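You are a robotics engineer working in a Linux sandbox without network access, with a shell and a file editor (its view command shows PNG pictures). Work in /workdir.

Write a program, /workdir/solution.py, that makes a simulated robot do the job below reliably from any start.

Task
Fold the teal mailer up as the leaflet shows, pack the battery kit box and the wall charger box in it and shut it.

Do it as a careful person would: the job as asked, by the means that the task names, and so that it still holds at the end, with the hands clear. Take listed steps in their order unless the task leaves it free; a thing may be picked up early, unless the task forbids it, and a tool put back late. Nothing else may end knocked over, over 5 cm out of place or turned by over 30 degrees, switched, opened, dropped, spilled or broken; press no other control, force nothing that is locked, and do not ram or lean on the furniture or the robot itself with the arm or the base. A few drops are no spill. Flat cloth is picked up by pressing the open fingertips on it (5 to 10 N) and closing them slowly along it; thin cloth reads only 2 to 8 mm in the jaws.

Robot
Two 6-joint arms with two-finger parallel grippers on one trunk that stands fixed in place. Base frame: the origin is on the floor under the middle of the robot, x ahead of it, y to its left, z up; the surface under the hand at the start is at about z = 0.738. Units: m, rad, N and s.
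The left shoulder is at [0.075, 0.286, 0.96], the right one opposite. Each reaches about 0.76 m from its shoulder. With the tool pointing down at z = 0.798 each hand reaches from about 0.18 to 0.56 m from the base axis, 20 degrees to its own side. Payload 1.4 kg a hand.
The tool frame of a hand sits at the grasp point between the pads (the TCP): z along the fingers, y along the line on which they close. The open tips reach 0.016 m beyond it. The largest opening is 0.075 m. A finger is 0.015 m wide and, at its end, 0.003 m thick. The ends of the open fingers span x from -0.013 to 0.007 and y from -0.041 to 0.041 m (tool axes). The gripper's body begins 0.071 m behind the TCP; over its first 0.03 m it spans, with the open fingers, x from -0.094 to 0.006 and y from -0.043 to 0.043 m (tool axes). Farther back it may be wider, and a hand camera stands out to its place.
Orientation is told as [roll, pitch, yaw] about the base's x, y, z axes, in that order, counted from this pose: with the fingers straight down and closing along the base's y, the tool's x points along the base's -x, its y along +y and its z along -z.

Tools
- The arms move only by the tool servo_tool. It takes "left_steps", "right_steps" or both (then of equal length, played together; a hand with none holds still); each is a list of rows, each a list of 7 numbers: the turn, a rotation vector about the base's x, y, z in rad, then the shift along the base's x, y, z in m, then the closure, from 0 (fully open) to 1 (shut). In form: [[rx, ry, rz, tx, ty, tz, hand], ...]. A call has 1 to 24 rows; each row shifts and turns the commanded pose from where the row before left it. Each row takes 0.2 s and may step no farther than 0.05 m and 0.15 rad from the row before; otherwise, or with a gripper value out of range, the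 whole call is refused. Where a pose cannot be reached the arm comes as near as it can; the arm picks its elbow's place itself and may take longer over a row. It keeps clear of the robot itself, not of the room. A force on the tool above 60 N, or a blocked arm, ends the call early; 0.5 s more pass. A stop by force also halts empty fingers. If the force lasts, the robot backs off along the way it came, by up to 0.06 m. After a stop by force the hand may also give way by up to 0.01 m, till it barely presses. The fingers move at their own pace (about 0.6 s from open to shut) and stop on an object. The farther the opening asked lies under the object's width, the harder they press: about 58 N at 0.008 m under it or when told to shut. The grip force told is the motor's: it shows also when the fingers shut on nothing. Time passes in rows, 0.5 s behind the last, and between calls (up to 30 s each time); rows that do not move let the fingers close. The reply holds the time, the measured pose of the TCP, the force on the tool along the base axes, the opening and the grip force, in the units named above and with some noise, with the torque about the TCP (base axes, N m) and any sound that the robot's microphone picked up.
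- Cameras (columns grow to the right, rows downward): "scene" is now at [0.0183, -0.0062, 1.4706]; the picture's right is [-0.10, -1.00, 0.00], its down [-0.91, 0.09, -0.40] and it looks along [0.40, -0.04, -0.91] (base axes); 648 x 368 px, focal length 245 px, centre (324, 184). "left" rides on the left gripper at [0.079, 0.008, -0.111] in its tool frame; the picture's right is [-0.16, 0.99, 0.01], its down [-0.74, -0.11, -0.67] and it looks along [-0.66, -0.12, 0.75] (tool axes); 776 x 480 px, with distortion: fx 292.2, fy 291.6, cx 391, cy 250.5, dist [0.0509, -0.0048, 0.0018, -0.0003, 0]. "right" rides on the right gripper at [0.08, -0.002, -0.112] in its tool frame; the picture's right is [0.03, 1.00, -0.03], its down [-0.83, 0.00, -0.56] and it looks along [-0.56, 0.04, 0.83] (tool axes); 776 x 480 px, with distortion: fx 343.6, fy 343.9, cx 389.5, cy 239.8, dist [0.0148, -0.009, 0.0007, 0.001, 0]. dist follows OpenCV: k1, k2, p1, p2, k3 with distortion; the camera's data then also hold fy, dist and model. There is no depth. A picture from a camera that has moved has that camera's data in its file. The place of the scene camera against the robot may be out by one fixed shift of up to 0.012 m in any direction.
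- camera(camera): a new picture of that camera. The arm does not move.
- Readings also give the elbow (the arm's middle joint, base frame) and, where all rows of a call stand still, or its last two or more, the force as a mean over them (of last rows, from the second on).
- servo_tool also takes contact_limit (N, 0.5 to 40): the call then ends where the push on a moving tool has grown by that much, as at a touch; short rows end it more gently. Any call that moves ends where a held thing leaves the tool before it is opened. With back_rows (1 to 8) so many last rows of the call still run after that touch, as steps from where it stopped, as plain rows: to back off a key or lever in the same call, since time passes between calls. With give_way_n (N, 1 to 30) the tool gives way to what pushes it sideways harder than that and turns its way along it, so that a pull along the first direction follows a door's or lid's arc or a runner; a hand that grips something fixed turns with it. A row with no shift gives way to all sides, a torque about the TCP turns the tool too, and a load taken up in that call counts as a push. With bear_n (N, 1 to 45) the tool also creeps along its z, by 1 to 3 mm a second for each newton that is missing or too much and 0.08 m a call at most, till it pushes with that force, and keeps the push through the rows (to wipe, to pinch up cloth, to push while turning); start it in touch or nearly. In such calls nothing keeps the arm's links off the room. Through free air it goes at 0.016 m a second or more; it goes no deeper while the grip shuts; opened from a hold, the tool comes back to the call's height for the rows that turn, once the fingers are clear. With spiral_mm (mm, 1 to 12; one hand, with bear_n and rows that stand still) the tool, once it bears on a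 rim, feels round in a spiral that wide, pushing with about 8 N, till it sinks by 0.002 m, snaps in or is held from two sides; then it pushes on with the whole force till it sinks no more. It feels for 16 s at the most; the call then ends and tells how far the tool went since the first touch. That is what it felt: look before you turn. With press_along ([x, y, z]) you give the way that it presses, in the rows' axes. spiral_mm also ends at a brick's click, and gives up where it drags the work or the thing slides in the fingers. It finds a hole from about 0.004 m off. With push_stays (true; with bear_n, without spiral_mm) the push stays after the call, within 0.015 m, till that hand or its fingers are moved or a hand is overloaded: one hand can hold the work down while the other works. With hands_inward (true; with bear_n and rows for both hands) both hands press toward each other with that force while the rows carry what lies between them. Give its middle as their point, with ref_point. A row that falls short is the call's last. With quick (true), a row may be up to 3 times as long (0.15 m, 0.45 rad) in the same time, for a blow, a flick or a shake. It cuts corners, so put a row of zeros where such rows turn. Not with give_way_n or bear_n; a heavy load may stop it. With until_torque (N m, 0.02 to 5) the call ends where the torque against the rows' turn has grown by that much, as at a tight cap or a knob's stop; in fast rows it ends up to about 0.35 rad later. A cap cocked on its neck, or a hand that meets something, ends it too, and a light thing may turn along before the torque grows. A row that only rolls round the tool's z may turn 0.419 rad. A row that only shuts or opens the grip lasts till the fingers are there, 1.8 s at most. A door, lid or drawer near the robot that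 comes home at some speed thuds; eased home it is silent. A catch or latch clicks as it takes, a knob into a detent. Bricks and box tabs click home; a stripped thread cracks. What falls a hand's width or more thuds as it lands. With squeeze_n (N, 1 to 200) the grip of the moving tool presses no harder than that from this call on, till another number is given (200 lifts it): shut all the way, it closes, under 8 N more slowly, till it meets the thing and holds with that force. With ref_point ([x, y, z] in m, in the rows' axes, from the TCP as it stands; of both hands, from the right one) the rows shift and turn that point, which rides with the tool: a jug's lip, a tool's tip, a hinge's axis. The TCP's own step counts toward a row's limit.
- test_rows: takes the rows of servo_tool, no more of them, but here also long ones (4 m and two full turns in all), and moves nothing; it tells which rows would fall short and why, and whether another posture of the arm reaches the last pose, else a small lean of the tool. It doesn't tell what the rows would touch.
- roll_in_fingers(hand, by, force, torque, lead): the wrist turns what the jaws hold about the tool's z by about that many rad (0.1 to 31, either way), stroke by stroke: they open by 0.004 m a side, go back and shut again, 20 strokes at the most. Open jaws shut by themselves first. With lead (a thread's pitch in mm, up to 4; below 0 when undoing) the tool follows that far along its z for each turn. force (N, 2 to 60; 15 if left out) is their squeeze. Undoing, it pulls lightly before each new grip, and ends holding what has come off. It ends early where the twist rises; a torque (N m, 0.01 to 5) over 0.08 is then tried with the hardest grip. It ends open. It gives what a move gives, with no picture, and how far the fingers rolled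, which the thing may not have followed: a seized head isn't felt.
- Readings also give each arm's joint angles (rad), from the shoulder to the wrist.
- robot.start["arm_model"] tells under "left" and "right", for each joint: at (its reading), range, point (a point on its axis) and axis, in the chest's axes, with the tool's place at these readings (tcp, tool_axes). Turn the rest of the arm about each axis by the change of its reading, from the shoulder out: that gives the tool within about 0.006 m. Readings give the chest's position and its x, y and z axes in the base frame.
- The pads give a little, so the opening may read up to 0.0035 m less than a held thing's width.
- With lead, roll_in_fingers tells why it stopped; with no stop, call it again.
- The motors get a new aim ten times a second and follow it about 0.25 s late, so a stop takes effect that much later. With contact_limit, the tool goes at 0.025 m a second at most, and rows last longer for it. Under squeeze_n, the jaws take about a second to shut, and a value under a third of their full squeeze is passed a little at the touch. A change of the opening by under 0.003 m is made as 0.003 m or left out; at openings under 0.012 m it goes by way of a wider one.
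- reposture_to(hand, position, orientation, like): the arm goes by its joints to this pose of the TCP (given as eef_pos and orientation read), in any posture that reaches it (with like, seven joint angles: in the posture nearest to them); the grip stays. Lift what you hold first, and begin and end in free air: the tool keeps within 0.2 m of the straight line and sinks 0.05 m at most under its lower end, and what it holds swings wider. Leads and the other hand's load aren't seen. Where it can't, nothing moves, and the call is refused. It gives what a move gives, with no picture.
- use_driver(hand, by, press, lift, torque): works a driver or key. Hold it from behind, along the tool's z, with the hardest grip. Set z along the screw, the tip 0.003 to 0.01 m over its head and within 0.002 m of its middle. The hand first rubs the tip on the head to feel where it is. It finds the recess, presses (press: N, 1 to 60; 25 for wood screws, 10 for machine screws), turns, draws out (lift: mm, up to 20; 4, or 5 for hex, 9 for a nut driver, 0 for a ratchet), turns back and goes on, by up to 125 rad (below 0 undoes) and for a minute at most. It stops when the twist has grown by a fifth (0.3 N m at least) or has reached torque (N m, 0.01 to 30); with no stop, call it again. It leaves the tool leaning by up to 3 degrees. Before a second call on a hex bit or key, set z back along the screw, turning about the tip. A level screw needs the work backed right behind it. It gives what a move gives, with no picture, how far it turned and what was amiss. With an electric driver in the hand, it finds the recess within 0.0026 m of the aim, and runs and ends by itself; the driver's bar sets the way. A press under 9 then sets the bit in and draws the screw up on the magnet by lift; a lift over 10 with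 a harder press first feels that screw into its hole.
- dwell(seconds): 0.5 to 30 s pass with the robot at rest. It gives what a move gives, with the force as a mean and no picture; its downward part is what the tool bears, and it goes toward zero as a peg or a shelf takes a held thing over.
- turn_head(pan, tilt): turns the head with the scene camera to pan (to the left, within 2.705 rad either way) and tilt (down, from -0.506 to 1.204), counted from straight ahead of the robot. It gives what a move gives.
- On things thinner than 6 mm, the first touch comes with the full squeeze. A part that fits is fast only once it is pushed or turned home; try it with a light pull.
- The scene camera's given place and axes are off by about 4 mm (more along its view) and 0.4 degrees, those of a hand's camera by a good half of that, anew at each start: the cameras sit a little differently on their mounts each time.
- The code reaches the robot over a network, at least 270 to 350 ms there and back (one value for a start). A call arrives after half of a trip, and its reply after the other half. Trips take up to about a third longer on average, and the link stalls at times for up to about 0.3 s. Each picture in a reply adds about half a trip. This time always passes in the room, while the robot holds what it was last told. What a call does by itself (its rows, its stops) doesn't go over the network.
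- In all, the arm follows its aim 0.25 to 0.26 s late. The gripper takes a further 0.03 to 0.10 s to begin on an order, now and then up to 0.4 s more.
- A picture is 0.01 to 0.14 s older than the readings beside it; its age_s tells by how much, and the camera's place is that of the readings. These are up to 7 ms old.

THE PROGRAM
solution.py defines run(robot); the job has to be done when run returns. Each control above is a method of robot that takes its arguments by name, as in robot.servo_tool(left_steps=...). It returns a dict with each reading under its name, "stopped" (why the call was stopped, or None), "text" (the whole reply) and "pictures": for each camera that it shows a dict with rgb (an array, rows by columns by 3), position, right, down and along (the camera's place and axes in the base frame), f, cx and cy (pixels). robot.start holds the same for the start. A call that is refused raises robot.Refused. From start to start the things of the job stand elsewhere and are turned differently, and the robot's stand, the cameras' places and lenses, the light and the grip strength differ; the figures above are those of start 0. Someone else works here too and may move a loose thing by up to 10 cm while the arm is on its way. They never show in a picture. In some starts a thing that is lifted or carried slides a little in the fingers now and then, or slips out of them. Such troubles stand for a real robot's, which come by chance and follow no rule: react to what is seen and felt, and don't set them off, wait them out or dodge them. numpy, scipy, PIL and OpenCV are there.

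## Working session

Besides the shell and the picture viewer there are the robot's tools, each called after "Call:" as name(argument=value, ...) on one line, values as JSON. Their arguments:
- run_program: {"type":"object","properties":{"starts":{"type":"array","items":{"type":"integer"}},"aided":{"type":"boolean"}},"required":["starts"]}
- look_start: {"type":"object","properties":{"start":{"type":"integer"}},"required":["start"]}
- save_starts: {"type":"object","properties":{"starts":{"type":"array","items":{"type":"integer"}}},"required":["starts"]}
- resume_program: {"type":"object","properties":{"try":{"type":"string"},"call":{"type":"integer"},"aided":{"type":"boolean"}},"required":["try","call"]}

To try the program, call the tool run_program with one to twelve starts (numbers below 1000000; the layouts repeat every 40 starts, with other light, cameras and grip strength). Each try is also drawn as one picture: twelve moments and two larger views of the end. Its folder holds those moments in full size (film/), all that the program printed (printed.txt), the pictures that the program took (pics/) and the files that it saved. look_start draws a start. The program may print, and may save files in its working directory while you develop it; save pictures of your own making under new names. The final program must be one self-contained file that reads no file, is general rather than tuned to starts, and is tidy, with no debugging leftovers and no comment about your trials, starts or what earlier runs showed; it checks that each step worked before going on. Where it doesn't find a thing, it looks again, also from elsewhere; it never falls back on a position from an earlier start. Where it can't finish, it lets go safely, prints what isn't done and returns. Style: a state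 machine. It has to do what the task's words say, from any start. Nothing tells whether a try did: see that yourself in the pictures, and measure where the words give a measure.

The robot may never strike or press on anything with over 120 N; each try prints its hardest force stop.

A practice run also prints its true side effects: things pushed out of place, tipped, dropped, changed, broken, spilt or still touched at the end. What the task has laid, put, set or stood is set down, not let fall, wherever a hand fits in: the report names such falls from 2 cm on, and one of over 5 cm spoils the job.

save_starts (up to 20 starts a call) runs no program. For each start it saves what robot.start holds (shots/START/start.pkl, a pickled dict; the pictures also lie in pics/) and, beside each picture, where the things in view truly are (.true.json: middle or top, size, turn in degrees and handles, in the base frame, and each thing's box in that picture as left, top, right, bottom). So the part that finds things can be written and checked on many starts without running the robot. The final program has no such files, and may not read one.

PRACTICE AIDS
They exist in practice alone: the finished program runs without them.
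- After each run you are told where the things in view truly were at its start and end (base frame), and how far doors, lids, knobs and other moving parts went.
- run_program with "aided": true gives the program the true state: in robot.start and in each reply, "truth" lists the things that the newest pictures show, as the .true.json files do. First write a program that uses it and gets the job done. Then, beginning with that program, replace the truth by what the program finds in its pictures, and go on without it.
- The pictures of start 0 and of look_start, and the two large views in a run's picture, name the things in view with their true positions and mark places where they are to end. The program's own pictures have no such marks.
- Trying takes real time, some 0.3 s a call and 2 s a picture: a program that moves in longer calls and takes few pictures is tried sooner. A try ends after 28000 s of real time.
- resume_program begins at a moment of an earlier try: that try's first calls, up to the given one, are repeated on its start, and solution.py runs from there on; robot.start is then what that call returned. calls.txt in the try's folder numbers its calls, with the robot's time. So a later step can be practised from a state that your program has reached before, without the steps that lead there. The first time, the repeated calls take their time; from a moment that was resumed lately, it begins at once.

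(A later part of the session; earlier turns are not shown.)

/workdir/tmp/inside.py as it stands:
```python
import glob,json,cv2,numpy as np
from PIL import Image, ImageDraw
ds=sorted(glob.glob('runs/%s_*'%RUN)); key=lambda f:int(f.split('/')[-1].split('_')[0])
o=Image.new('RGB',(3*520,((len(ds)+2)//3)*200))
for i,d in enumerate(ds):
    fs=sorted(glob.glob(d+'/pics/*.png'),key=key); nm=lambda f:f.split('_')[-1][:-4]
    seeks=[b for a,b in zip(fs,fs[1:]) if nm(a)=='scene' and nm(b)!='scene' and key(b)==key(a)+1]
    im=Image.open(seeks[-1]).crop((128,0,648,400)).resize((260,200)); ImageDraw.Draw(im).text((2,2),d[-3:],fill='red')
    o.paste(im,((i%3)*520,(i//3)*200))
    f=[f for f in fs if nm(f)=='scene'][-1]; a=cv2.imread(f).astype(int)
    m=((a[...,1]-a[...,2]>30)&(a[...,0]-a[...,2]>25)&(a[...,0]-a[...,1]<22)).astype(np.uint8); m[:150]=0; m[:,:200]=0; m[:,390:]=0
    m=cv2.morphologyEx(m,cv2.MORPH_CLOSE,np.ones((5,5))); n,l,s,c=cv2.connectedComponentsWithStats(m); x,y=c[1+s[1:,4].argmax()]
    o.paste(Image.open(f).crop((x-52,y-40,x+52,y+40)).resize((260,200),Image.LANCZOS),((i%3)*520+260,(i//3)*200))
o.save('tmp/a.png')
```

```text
In state front: the finger has slipped off the card
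In state sides: the finger has slipped off the card
In state sides: the finger has slipped off the card
In state sides: the finger has slipped off the card
In state sides: the finger has slipped off the card
In state sides: the finger has slipped off the card
In state sides: the finger has slipped off the card
Not done: stand back did not work, so the mailer is not folded, packed and shut.

start 206: the program ran to its end; ended at 1454 s after 655 calls; force stops 0; side effects: none; picture: runs/206_start206/film.png
truly, at the start (base frame, m): teal mailer middle [0.4, 0.192, 0.741], turned -95.0 degrees; battery kit box middle [0.56, -0.074, 0.749], turned 154.0 degrees; teal mailer inside top [0.404, 0.192, 0.743], turned -95.0 degrees; wall charger box middle [0.361, -0.144, 0.753], turned -142.0 degrees; teal mailer left outer wall middle [0.412, 0.335, 0.741], turned to 0.0 degrees (shut 90.0, open 0.0); teal mailer left front ear middle [0.311, 0.335, 0.741], turned to -0.0 degrees (shut 90.0, open 0.0); teal mailer front wall middle [0.299, 0.201, 0.741], turned to 0.0 degrees (shut 90.0, open 0.0); teal mailer left wall top middle [0.415, 0.372, 0.741], turned to 0.0 degrees (shut 90.0, open 0.0); teal mailer left inner wall middle [0.418, 0.41, 0.741], turned to 0.0 degrees (shut 90.0, open 0.0); teal mailer left back ear middle [0.51, 0.318, 0.741], turned to 0.0 degrees (shut 90.0, open 0.0); teal mailer back wall middle [0.5, 0.184, 0.741], turned to -0.0 degrees (shut 90.0, open 0.0); lens ring middle [0.413, -0.432, 0.755], turned -120.0 degrees; lens ring middle [0.436, -0.393, 0.755], turned -120.0 degrees; teal mailer right front ear middle [0.289, 0.066, 0.741], turned to -0.0 degrees (shut 90.0, open 0.0); loudspeaker middle [0.452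, -0.46, 0.757], turned -120.0 degrees; teal mailer right outer wall middle [0.388, 0.05, 0.741], turned to 0.0 degrees (shut 90.0, open 0.0)
truly, at the end (base frame, m): lens ring middle [0.413, -0.432, 0.755], turned -120.0 degrees; loudspeaker middle [0.452, -0.46, 0.757], turned -120.0 degrees; lens ring middle [0.436, -0.393, 0.755], turned -120.0 degrees; sim reader middle [0.479, -0.415, 0.757], turned -120.0 degrees; charging coil middle [0.501, -0.506, 0.755], turned -120.0 degrees; yellow cloth middle [0.454, 0.657, 0.758], its own corners [[0.538, 0.667, 0.746], [0.486, 0.607, 0.742], [0.368, 0.638, 0.74], [0.418, 0.77, 0.742]], 29% lying open; camera module middle [0.465, -0.343, 0.757], turned -120.0 degrees; parts carrier middle [0.499, -0.403, 0.748], turned -120.0 degrees; vibration motor middle [0.506, -0.369, 0.757], turned -120.0 degrees; phone battery pack middle [0.537, -0.443, 0.758], turned -120.0 degrees; camera module middle [0.489, -0.303, 0.757], turned -120.0 degrees; earpiece middle [0.53, -0.328, 0.757], turned -120.0 degrees; charging port board middle [0.567, -0.393, 0.757], turned -120.0 degrees; teal mailer left wall top middle [0.433, 0.18, 0.81], turned to 87.0 degrees (shut 90.0, open 0.0); teal mailer left outer wall middle [0.433, 0.183, 0.776], turned to 89.6 degrees (shut 90.0, open 0.0); teal mailer left inner wall middle [0.433, 0.177, 0.776], turned to 93.3 degrees (shut 90.0, open 0.0)
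truly, parts that move: teal mailer left outer wall turns from 90 (shut) to 0 (open) degrees: 0 at the start, -2.3 to 93.4 on the way, 89.6 at the end; teal mailer left front ear turns from 90 (shut) to 0 (open) degrees: -0 at the start, -29.7 to 157.1 on the way, 89.6 at the end; teal mailer front wall turns from 90 (shut) to 0 (open) degrees: 0 at the start, 0 to 149 on the way, 89.4 at the end; teal mailer left wall top turns from 90 (shut) to 0 (open) degrees: 0 at the start, -0.5 to 91.3 on the way, 87 at the end; teal mailer left inner wall turns from 90 (shut) to 0 (open) degrees: 0 at the start, 0 to 123.7 on the way, 93.3 at the end; teal mailer left back ear turns from 90 (shut) to 0 (open) degrees: 0 at the start, -32.4 to 155.5 on the way, 89.6 at the end; teal mailer back wall turns from 90 (shut) to 0 (open) degrees: -0 at the start, -0 to 149.4 on the way, 90.9 at the end; teal mailer right front ear turns from 90 (shut) to 0 (open) degrees: -0 at the start, -29.7 to 157.5 on the way, 89.6 at the end

start 207: the program ran to its end; ended at 1702 s after 783 calls; force stops 0; side effects: none; picture: runs/206_start207/film.png
truly, at the start (base frame, m): teal mailer middle [0.438, 0.148, 0.75], turned -71.0 degrees; battery kit box middle [0.616, -0.101, 0.757], turned 77.0 degrees; teal mailer inside top [0.442, 0.149, 0.751], turned -71.0 degrees; wall charger box middle [0.403, -0.141, 0.761], turned -179.0 degrees; teal mailer left front ear middle [0.3, 0.243, 0.75], turned to -0.0 degrees (shut 90.0, open 0.0); teal mailer left outer wall middle [0.392, 0.283, 0.75], turned to 0.0 degrees (shut 90.0, open 0.0); teal mailer front wall middle [0.343, 0.115, 0.75], turned to 0.0 degrees (shut 90.0, open 0.0); teal mailer right front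 ear middle [0.387, -0.012, 0.75], turned to -0.0 degrees (shut 90.0, open 0.0); teal mailer left wall top middle [0.38, 0.319, 0.75], turned to 0.0 degrees (shut 90.0, open 0.0); teal mailer left inner wall middle [0.368, 0.354, 0.75], turned to 0.0 degrees (shut 90.0, open 0.0); teal mailer left back ear middle [0.489, 0.308, 0.75], turned to 0.0 degrees (shut 90.0, open 0.0); teal mailer right wall top middle [0.497, -0.023, 0.75], turned to 0.0 degrees (shut 90.0, open 0.0); teal mailer right inner wall middle [0.509, -0.059, 0.75], turned to 0.0 degrees (shut 90.0, open 0.0); teal mailer right outer wall middle [0.484, 0.012, 0.75], turned to 0.0 degrees (shut 90.0, open 0.0); teal mailer back wall middle [0.534, 0.181, 0.75], turned to -0.0 degrees (shut 90.0, open 0.0); camera module middle [0.485, -0.263, 0.765], turned -91.0 degrees
truly, at the end (base frame, m): lens ring middle [0.482, -0.429, 0.763], turned -91.0 degrees; yellow cloth middle [0.417, 0.679, 0.767], its own corners [[0.5, 0.699, 0.755], [0.454, 0.633, 0.751], [0.334, 0.651, 0.749], [0.369, 0.788, 0.751]], 29% lying open; lens ring middle [0.483, -0.378, 0.763], turned -91.0 degrees; loudspeaker middle [0.537, -0.434, 0.765], turned -91.0 degrees; camera module middle [0.484, -0.314, 0.765], turned -91.0 degrees; sim reader middle [0.538, -0.376, 0.765], turned -91.0 degrees; teal mailer left wall top middle [0.394, 0.166, 0.819], turned to 92.6 degrees (shut 90.0, open 0.0); camera module middle [0.485, -0.263, 0.765], turned -91.0 degrees; vibration motor middle [0.538, -0.317, 0.764], turned -91.0 degrees; parts carrier middle [0.551, -0.353, 0.756], turned -91.0 degrees; teal mailer left outer wall middle [0.394, 0.169, 0.785], turned to 89.6 degrees (shut 90.0, open 0.0); teal mailer left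 inner wall middle [0.394, 0.162, 0.785], turned to 87.8 degrees (shut 90.0, open 0.0); teal mailer left lid wing middle [0.395, 0.158, 0.791], turned to 88.1 degrees (shut 90.0, open 0.0); charging coil middle [0.61, -0.451, 0.762], turned -91.0 degrees; earpiece middle [0.539, -0.264, 0.765], turned -91.0 degrees; phone battery pack middle [0.611, -0.371, 0.765], turned -91.0 degrees
truly, parts that move: teal mailer left front ear turns from 90 (shut) to 0 (open) degrees: -0 at the start, -28.7 to 157.5 on the way, 89.6 at the end; teal mailer left outer wall turns from 90 (shut) to 0 (open) degrees: 0 at the start, -3.4 to 92.2 on the way, 89.6 at the end; teal mailer front wall turns from 90 (shut) to 0 (open) degrees: 0 at the start, 0 to 149.1 on the way, 89.3 at the end; teal mailer right front ear turns from 90 (shut) to 0 (open) degrees: -0 at the start, -28.7 to 158.3 on the way, 89.6 at the end; teal mailer left wall top turns from 90 (shut) to 0 (open) degrees: 0 at the start, -0.4 to 94.4 on the way, 92.6 at the end; teal mailer left inner wall turns from 90 (shut) to 0 (open) degrees: 0 at the start, 0 to 122.2 on the way, 87.8 at the end; teal mailer left back ear turns from 90 (shut) to 0 (open) degrees: 0 at the start, -19.1 to 149.4 on the way, 89.6 at the end; teal mailer right wall top turns from 90 (shut) to 0 (open) degrees: 0 at the start, -0.4 to 91.8 on the way, 90.5 at the end
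In state clear: the mailer has been moved
In state sides: the finger has slipped off the card
In state sides: the finger has slipped off the card

start 208: the program ran to its end; ended at 1396 s after 638 calls; force stops 0; side effects: none; picture: runs/206_start208/film.png
truly, at the start (base frame, m): teal mailer middle [0.423, 0.217, 0.74], turned -103.0 degrees; battery kit box middle [0.3, -0.073, 0.749], turned 81.0 degrees; teal mailer inside top [0.427, 0.216, 0.742], turned -103.0 degrees; wall charger box middle [0.523, -0.101, 0.753], turned -1.0 degrees; teal mailer front wall middle [0.325, 0.239, 0.74], turned to 0.0 degrees (shut 90.0, open 0.0); lens ring middle [0.453, -0.441, 0.753], turned -100.0 degrees; lens ring middle [0.462, -0.391, 0.753], turned -100.0 degrees; loudspeaker middle [0.507, -0.455, 0.755], turned -100.0 degrees; teal mailer left front ear middle [0.356, 0.371, 0.74], turned to -0.0 degrees (shut 90.0, open 0.0); teal mailer right front ear middle [0.296, 0.107, 0.74], turned to -0.0 degrees (shut 90.0, open 0.0); sim reader middle [0.517, -0.399, 0.755], turned -100.0 degrees; camera module middle [0.473, -0.328, 0.755], turned -100.0 degrees; teal mailer left outer wall middle [0.455, 0.356, 0.74], turned to 0.0 degrees (shut 90.0, open 0.0); vibration motor middle [0.528, -0.34, 0.755], turned -100.0 degrees; parts carrier middle [0.534, -0.378, 0.747], turned -100.0 degrees; teal mailer right outer wall middle [0.392, 0.077, 0.74], turned to 0.0 degrees (shut 90.0, open 0.0)
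truly, at the end (base frame, m): lens ring middle [0.453, -0.441, 0.753], turned -100.0 degrees; lens ring middle [0.462, -0.391, 0.753], turned -100.0 degrees; loudspeaker middle [0.507, -0.455, 0.755], turned -100.0 degrees; camera module middle [0.473, -0.328, 0.755], turned -100.0 degrees; sim reader middle [0.517, -0.399, 0.755], turned -100.0 degrees; yellow cloth middle [0.501, 0.682, 0.757], its own corners [[0.585, 0.69, 0.745], [0.531, 0.632, 0.741], [0.414, 0.666, 0.74], [0.468, 0.797, 0.742]], 29% lying open; teal mailer left wall top middle [0.395, 0.18, 0.809], turned to 91.7 degrees (shut 90.0, open 0.0); parts carrier middle [0.534, -0.378, 0.747], turned -100.0 degrees; vibration motor middle [0.528, -0.34, 0.755], turned -100.0 degrees; camera module middle [0.482, -0.278, 0.755], turned -100.0 degrees; charging coil middle [0.579, -0.484, 0.753], turned -100.0 degrees; teal mailer left outer wall middle [0.395, 0.183, 0.775], turned to 89.6 degrees (shut 90.0, open 0.0); teal mailer left inner wall middle [0.395, 0.176, 0.775], turned to 88.6 degrees (shut 90.0, open 0.0); teal mailer left lid wing middle [0.395, 0.172, 0.781], turned to 88.1 degrees (shut 90.0, open 0.0); phone frame middle [0.336, -0.832, 0.751], turned -99.0 degrees; phone battery pack middle [0.592, -0.405, 0.755], turned -100.0 degrees
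truly, parts that move: teal mailer front wall turns from 90 (shut) to 0 (open) degrees: 0 at the start, 0 to 147.8 on the way, 89.3 at the end; teal mailer left front ear turns from 90 (shut) to 0 (open) degrees: -0 at the start, -24.9 to 157.7 on the way, 89.6 at the end; teal mailer right front ear turns from 90 (shut) to 0 (open) degrees: -0 at the start, -24.9 to 158.3 on the way, 89.6 at the end; teal mailer left outer wall turns from 90 (shut) to 0 (open) degrees: 0 at the start, -3.5 to 92.6 on the way, 89.6 at the end; teal mailer right outer wall turns from 90 (shut) to 0 (open) degrees: 0 at the start, -0.8 to 90.4 on the way, 89.6 at the end; teal mailer left inner wall turns from 90 (shut) to 0 (open) degrees: 0 at the start, -0.1 to 123.1 on the way, 88.6 at the end; teal mailer left wall top turns from 90 (shut) to 0 (open) degrees: 0 at the start, -0.4 to 93.6 on the way, 91.7 at the end; teal mailer back wall turns from 90 (shut) to 0 (open) degrees: -0 at the start, -0 to 144.9 on the way, 91 at the end

start 209: the program ran to its end; ended at 1627 s after 740 calls; force stops 0; side effects: none; picture: runs/206_start209/film.png
truly, at the start (base frame, m): teal mailer middle [0.447, 0.158, 0.743], turned -133.0 degrees; battery kit box middle [0.364, -0.176, 0.751], turned -142.0 degrees; teal mailer inside top [0.45, 0.155, 0.745], turned -133.0 degrees; wall charger box middle [0.612, -0.173, 0.755], turned 112.0 degrees; teal mailer front wall middle [0.374, 0.227, 0.743], turned to 0.0 degrees (shut 90.0, open 0.0); lens ring middle [0.426, -0.456, 0.756], turned -125.0 degrees; teal mailer right front ear middle [0.282, 0.128, 0.743], turned to -0.0 degrees (shut 90.0, open 0.0); loudspeaker middle [0.464, -0.488, 0.758], turned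 -125.0 degrees; lens ring middle [0.452, -0.418, 0.756], turned -125.0 degrees; teal mailer right outer wall middle [0.349, 0.054, 0.743], turned to 0.0 degrees (shut 90.0, open 0.0); sim reader middle [0.494, -0.445, 0.758], turned -125.0 degrees; charging coil middle [0.51, -0.538, 0.756], turned -125.0 degrees; teal mailer right wall top middle [0.323, 0.027, 0.743], turned to 0.0 degrees (shut 90.0, open 0.0); teal mailer left front ear middle [0.467, 0.325, 0.743], turned to -0.0 degrees (shut 90.0, open 0.0); camera module middle [0.486, -0.371, 0.758], turned -125.0 degrees; parts carrier middle [0.516, -0.435, 0.749], turned -125.0 degrees
truly, at the end (base frame, m): lens ring middle [0.426, -0.456, 0.756], turned -125.0 degrees; loudspeaker middle [0.464, -0.488, 0.758], turned -125.0 degrees; lens ring middle [0.452, -0.418, 0.756], turned -125.0 degrees; sim reader middle [0.494, -0.445, 0.758], turned -125.0 degrees; charging coil middle [0.51, -0.538, 0.756], turned -125.0 degrees; camera module middle [0.486, -0.371, 0.758], turned -125.0 degrees; yellow cloth middle [0.493, 0.638, 0.76], its own corners [[0.577, 0.646, 0.748], [0.523, 0.587, 0.744], [0.406, 0.621, 0.743], [0.46, 0.752, 0.744]], 29% lying open; parts carrier middle [0.516, -0.435, 0.749], turned -125.0 degrees; vibration motor middle [0.525, -0.401, 0.758], turned -125.0 degrees; phone battery pack middle [0.552, -0.479, 0.759], turned -125.0 degrees; camera module middle [0.512, -0.333, 0.758], turned -125.0 degrees; teal mailer left wall top middle [0.416, 0.184, 0.812], turned to 91.9 degrees (shut 90.0, open 0.0); earpiece middle [0.553, -0.362, 0.758], turned -125.0 degrees; charging port board middle [0.586, -0.431, 0.758], turned -125.0 degrees; teal mailer left outer wall middle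 [0.416, 0.187, 0.778], turned to 89.6 degrees (shut 90.0, open 0.0); teal mailer left inner wall middle [0.416, 0.181, 0.778], turned to 88.4 degrees (shut 90.0, open 0.0)
truly, parts that move: teal mailer front wall turns from 90 (shut) to 0 (open) degrees: 0 at the start, -0.6 to 148.4 on the way, 89.5 at the end; teal mailer right front ear turns from 90 (shut) to 0 (open) degrees: -0 at the start, -27.8 to 158.1 on the way, 89.6 at the end; teal mailer right outer wall turns from 90 (shut) to 0 (open) degrees: 0 at the start, -10.2 to 90.4 on the way, 89.6 at the end; teal mailer right wall top turns from 90 (shut) to 0 (open) degrees: 0 at the start, -0.4 to 94.9 on the way, 92.5 at the end; teal mailer left front ear turns from 90 (shut) to 0 (open) degrees: -0 at the start, -27.8 to 157.3 on the way, 89.6 at the end; teal mailer left outer wall turns from 90 (shut) to 0 (open) degrees: 0 at the start, -1.3 to 91.6 on the way, 89.6 at the end; teal mailer back wall turns from 90 (shut) to 0 (open) degrees: -0 at the start, -0 to 148.6 on the way, 90.7 at the end; teal mailer left wall top turns from 90 (shut) to 0 (open) degrees: 0 at the start, -0.4 to 94 on the way, 91.9 at the end

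start 211: the program ran to its end; ended at 1446 s after 637 calls; force stops 0; side effects: none; picture: runs/206_start211/film.png
truly, at the start (base frame, m): teal mailer middle [0.377, 0.043, 0.745], turned -93.0 degrees; battery kit box middle [0.283, -0.308, 0.754], turned -103.0 degrees; teal mailer inside top [0.381, 0.043, 0.747], turned -93.0 degrees; wall charger box middle [0.588, -0.278, 0.758], turned -14.0 degrees; teal mailer right inner wall middle [0.364, -0.174, 0.745], turned to 0.0 degrees (shut 90.0, open 0.0); teal mailer right wall top middle [0.366, -0.137, 0.745], turned to 0.0 degrees (shut 90.0, open 0.0); teal mailer front wall middle [0.276, 0.049, 0.745], turned to 0.0 degrees (shut 90.0, open 0.0); teal mailer right outer wall middle [0.369, -0.099, 0.745], turned to 0.0 degrees (shut 90.0, open 0.0); teal mailer right front ear middle [0.27, -0.085, 0.745], turned to -0.0 degrees (shut 90.0, open 0.0); teal mailer left front ear middle [0.286, 0.184, 0.745], turned to -0.0 degrees (shut 90.0, open 0.0); teal mailer right back ear middle [0.469, -0.097, 0.745], turned to 0.0 degrees (shut 90.0, open 0.0); camera module middle [0.398, -0.458, 0.761], turned -107.0 degrees; teal mailer left outer wall middle [0.386, 0.186, 0.745], turned to 0.0 degrees (shut 90.0, open 0.0); teal mailer back wall middle [0.478, 0.037, 0.745], turned to -0.0 degrees (shut 90.0, open 0.0); teal mailer left wall top middle [0.388, 0.224, 0.745], turned to 0.0 degrees (shut 90.0, open 0.0); earpiece middle [0.444, -0.472, 0.76], turned -107.0 degrees
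truly, at the end (base frame, m): camera module middle [0.384, -0.505, 0.761], turned -107.0 degrees; lens ring middle [0.366, -0.564, 0.759], turned -107.0 degrees; camera module middle [0.398, -0.458, 0.761], turned -107.0 degrees; lens ring middle [0.351, -0.611, 0.759], turned -107.0 degrees; vibration motor middle [0.429, -0.521, 0.76], turned -107.0 degrees; sim reader middle [0.412, -0.576, 0.76], turned -107.0 degrees; earpiece middle [0.444, -0.472, 0.76], turned -107.0 degrees; loudspeaker middle [0.396, -0.629, 0.76], turned -107.0 degrees; parts carrier middle [0.43, -0.558, 0.752], turned -107.0 degrees; charging port board middle [0.495, -0.53, 0.76], turned -107.0 degrees; phone battery pack middle [0.476, -0.589, 0.761], turned -107.0 degrees; logic board middle [0.509, -0.482, 0.76], turned -107.0 degrees; yellow cloth middle [0.508, 0.515, 0.762], its own corners [[0.593, 0.517, 0.75], [0.534, 0.462, 0.746], [0.42, 0.506, 0.745], [0.485, 0.632, 0.747]], 29% lying open; charging coil middle [0.454, -0.663, 0.758], turned -107.0 degrees; teal mailer left wall top middle [0.418, 0.174, 0.815], turned to 89.1 degrees (shut 90.0, open 0.0); teal mailer left outer wall middle [0.418, 0.177, 0.78], turned to 89.6 degrees (shut 90.0, open 0.0)
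truly, parts that move: teal mailer right inner wall turns from 90 (shut) to 0 (open) degrees: 0 at the start, 0 to 110.2 on the way, 86.5 at the end; teal mailer right wall top turns from 90 (shut) to 0 (open) degrees: 0 at the start, -0.4 to 99.2 on the way, 92.9 at the end; teal mailer front wall turns from 90 (shut) to 0 (open) degrees: 0 at the start, 0 to 147.2 on the way, 89.3 at the end; teal mailer right outer wall turns from 90 (shut) to 0 (open) degrees: 0 at the start, -0.9 to 90.4 on the way, 89.6 at the end; teal mailer right front ear turns from 90 (shut) to 0 (open) degrees: -0 at the start, -24.5 to 157.5 on the way, 89.6 at the end; teal mailer left front ear turns from 90 (shut) to 0 (open) degrees: -0 at the start, -24.5 to 157.7 on the way, 89.6 at the end; teal mailer right back ear turns from 90 (shut) to 0 (open) degrees: 0 at the start, -26.4 to 147.4 on the way, 89.6 at the end; teal mailer left outer wall turns from 90 (shut) to 0 (open) degrees: 0 at the start, -2.2 to 93.7 on the way, 89.6 at the end

start 212: the program ran to its end; ended at 1534 s after 691 calls; force stops 1, the hardest at 60 N; side effects: none; picture: runs/206_start212/film.png
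truly, at the start (base frame, m): teal mailer middle [0.376, 0.172, 0.745], turned -84.0 degrees; battery kit box middle [0.604, -0.058, 0.753], turned -136.0 degrees; teal mailer inside top [0.38, 0.172, 0.747], turned -84.0 degrees; wall charger box middle [0.304, -0.105, 0.756], turned 165.0 degrees; teal mailer front wall middle [0.276, 0.161, 0.745], turned to 0.0 degrees (shut 90.0, open 0.0); teal mailer back wall middle [0.477, 0.183, 0.745], turned to -0.0 degrees (shut 90.0, open 0.0); teal mailer left outer wall middle [0.361, 0.314, 0.745], turned to 0.0 degrees (shut 90.0, open 0.0); teal mailer left front ear middle [0.263, 0.295, 0.745], turned to -0.0 degrees (shut 90.0, open 0.0); teal mailer right outer wall middle [0.392, 0.03, 0.745], turned to 0.0 degrees (shut 90.0, open 0.0); teal mailer left wall top middle [0.357, 0.352, 0.745], turned to 0.0 degrees (shut 90.0, open 0.0); teal mailer right front ear middle [0.292, 0.027, 0.745], turned to -0.0 degrees (shut 90.0, open 0.0); teal mailer left back ear middle [0.461, 0.317, 0.745], turned to 0.0 degrees (shut 90.0, open 0.0); lens ring middle [0.461, -0.409, 0.759], turned -86.0 degrees; teal mailer right back ear middle [0.49, 0.048, 0.745], turned to 0.0 degrees (shut 90.0, open 0.0); teal mailer right wall top middle [0.396, -0.008, 0.745], turned to 0.0 degrees (shut 90.0, open 0.0); lens ring middle [0.457, -0.358, 0.759], turned -86.0 degrees
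truly, at the end (base frame, m): yellow cloth middle [0.318, 0.708, 0.762], its own corners [[0.399, 0.733, 0.75], [0.357, 0.665, 0.746], [0.236, 0.676, 0.745], [0.264, 0.815, 0.746]], 29% lying open; lens ring middle [0.461, -0.409, 0.759], turned -86.0 degrees; lens ring middle [0.457, -0.358, 0.759], turned -86.0 degrees; loudspeaker middle [0.513, -0.41, 0.761], turned -86.0 degrees; camera module middle [0.453, -0.295, 0.762], turned -86.0 degrees; sim reader middle [0.509, -0.353, 0.761], turned -86.0 degrees; camera module middle [0.45, -0.244, 0.762], turned -86.0 degrees; vibration motor middle [0.505, -0.294, 0.761], turned -86.0 degrees; parts carrier middle [0.52, -0.329, 0.752], turned -86.0 degrees; teal mailer left wall top middle [0.401, 0.169, 0.814], turned to 90.0 degrees (shut 90.0, open 0.0); charging coil middle [0.584, -0.421, 0.759], turned -86.0 degrees; teal mailer left outer wall middle [0.401, 0.172, 0.78], turned to 89.6 degrees (shut 90.0, open 0.0); teal mailer left inner wall middle [0.401, 0.165, 0.78], turned to 90.3 degrees (shut 90.0, open 0.0); teal mailer left lid wing middle [0.401, 0.161, 0.786], turned to 88.1 degrees (shut 90.0, open 0.0); phone frame middle [0.46, -0.796, 0.757], turned -107.0 degrees; phone battery pack middle [0.579, -0.342, 0.762], turned -86.0 degrees
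truly, parts that move: teal mailer front wall turns from 90 (shut) to 0 (open) degrees: 0 at the start, 0 to 145.8 on the way, 89.3 at the end; teal mailer back wall turns from 90 (shut) to 0 (open) degrees: -0 at the start, -0 to 104.2 on the way, 91 at the end; teal mailer left outer wall turns from 90 (shut) to 0 (open) degrees: 0 at the start, -6.5 to 92.9 on the way, 89.6 at the end; teal mailer left front ear turns from 90 (shut) to 0 (open) degrees: -0 at the start, -20.2 to 157.5 on the way, 89.6 at the end; teal mailer right outer wall turns from 90 (shut) to 0 (open) degrees: 0 at the start, -0.9 to 90.4 on the way, 89.6 at the end; teal mailer left wall top turns from 90 (shut) to 0 (open) degrees: 0 at the start, -0.5 to 94.4 on the way, 90 at the end; teal mailer right front ear turns from 90 (shut) to 0 (open) degrees: -0 at the start, -20.2 to 158.6 on the way, 89.6 at the end; teal mailer left back ear turns from 90 (shut) to 0 (open) degrees: 0 at the start, -16.4 to 150.3 on the way, 89.6 at the end
In state sides: stopped in row 5 (left hand): the force on the tool passed its limit at 60 N (the readings are from after the stop); the commanded pose is now the measured one
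```

```bash
cd /workdir; cmp solution.py final_v3.py; grep -nE "pickle|def log|Spy" solution.py; (echo "RUN=206"; cat tmp/inside.py; echo "o.resize((1248,640)).save('tmp/a.png')") | timeout 20 python3 -; for r in 200 199 198 197 196 188 187; do echo $r $(ls -d runs/${r}_* 2>/dev/null| wc -l) $(grep -h "^END done" runs/${r}_*/log.txt 2>/dev/null | awk '{print $3"/"$5}'); done
```

```text
56:def logr(rot):
200 12 723/1908 797/2116 709/1983 661/1792 699/1872 651/1754 636/1753 717/1956 645/1890 722/1874 761/2094 593/1628
199 1 706/28
198 1
197 1
196 0
188 1
187 1
```

View /workdir/tmp/a.png

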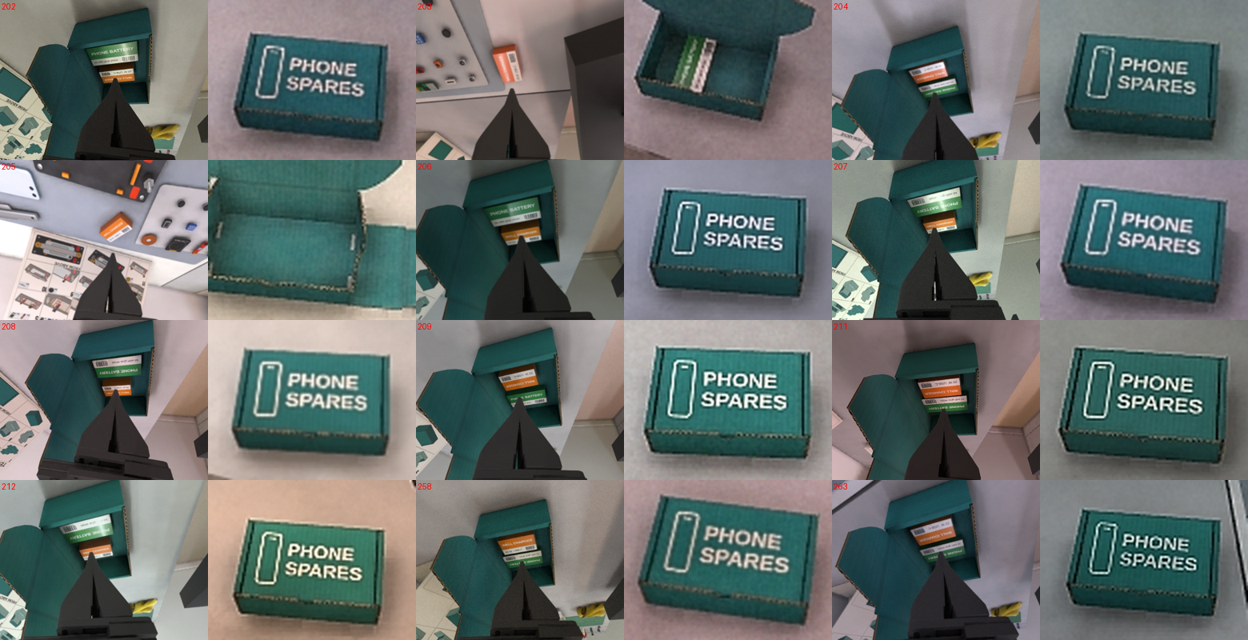

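```bash
cd /workdir && cmp solution.py runs/206_start212/solution.py && echo same; (echo "RUN=205"; cat tmp/inside.py; echo "o.resize((1092,560)).save('tmp/a.png')") | timeout 20 python3 -
```

```text
same
```

View /workdir/tmp/a.png

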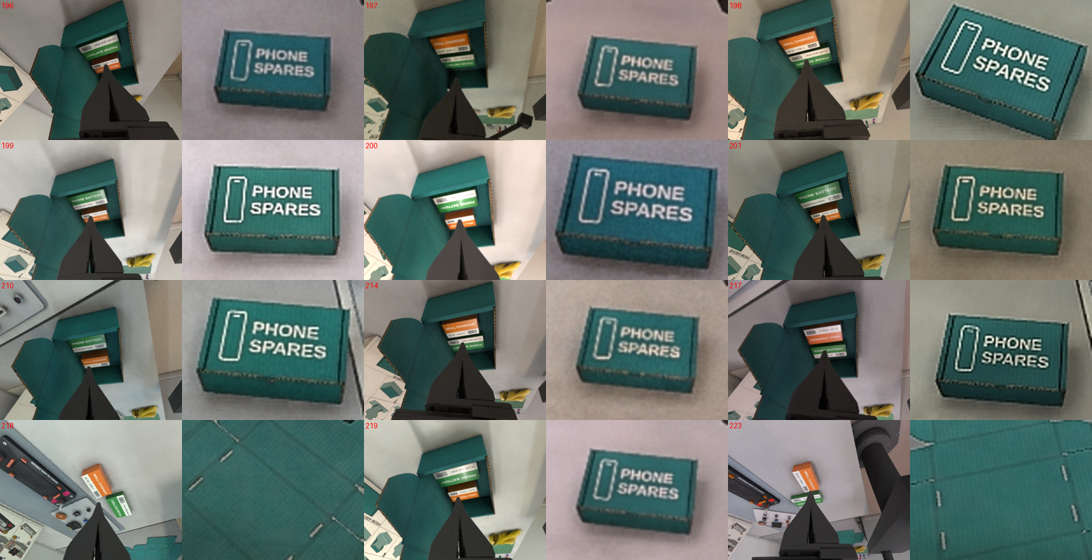

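```bash
cd /workdir; ls -lt | head -50; wc solution.py; nproc; free -g
```

```text
total 708
drwxr-xr-x 364 agent agent  12288 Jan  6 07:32 runs
-rw-r--r--   1 agent agent 144925 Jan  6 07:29 final_v3.py
-rw-r--r--   1 agent agent    507 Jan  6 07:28 t2.py
-rw-r--r--   1 agent agent    494 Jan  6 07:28 t1.py
drwxr-xr-x   2 agent agent   4096 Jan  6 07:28 __pycache__
-rw-r--r--   1 agent agent 144925 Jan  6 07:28 solution.py
drwxr-xr-x   2 agent agent   4096 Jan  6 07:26 tmp
-rw-r--r--   1 agent agent   1453 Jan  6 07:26 sp.py
-rw-r--r--   1 agent agent 144384 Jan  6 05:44 final_v2.py
-rw-r--r--   1 agent agent 143356 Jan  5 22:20 final_v1.py
drwxr-xr-x   2 agent agent   4096 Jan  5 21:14 exp
drwxr-xr-x   2 agent agent   4096 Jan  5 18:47 src
drwxr-xr-x   2 agent agent   4096 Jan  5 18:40 src_bak_093
drwxr-xr-x   5 agent agent   4096 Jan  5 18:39 old
drwxr-xr-x  42 agent agent   4096 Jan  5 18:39 shots
drwxr-xr-x   2 agent agent   4096 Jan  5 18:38 pics
drwxr-xr-x   3 agent agent   4096 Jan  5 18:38 start0
-rw-r--r--   1 agent agent   1152 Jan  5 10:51 unused.py
-rw-r--r--   1 agent agent     68 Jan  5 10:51 fin.sh
-rw-r--r--   1 agent agent    110 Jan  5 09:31 mv.sh
-rw-r--r--   1 agent agent    749 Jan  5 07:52 latch.py
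-rw-r--r--   1 agent agent   1570 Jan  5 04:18 sx.py
-rw-r--r--   1 agent agent    290 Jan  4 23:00 sm.sh
-rw-r--r--   1 agent agent    537 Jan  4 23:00 lg.sh
-rw-r--r--   1 agent agent    371 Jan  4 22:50 lib.py
-rw-r--r--   1 agent agent    239 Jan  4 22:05 st.sh
-rw-r--r--   1 agent agent    332 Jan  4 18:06 crop.py
-rw-r--r--   1 agent agent    137 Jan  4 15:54 mk.sh
-rw-r--r--   1 agent agent     15 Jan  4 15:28 resume.txt
-rw-r--r--   1 agent agent    416 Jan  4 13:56 ed.py
-rw-r--r--   1 agent agent   2495 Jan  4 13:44 dry.py
-rw-r--r--   1 agent agent    435 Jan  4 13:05 tune.py
-rw-r--r--   1 agent agent    588 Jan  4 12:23 reach.py
-rw-r--r--   1 agent agent    737 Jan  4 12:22 top.py
-rw-r--r--   1 agent agent    792 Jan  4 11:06 mont.py
-rw-r--r--   1 agent agent    505 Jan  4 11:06 summ.py
  2811  17736 144925 solution.py
2
               total        used        free      shared  buff/cache   available
Mem:               3           0           3           0           0           3
Swap:              0           0           0
```

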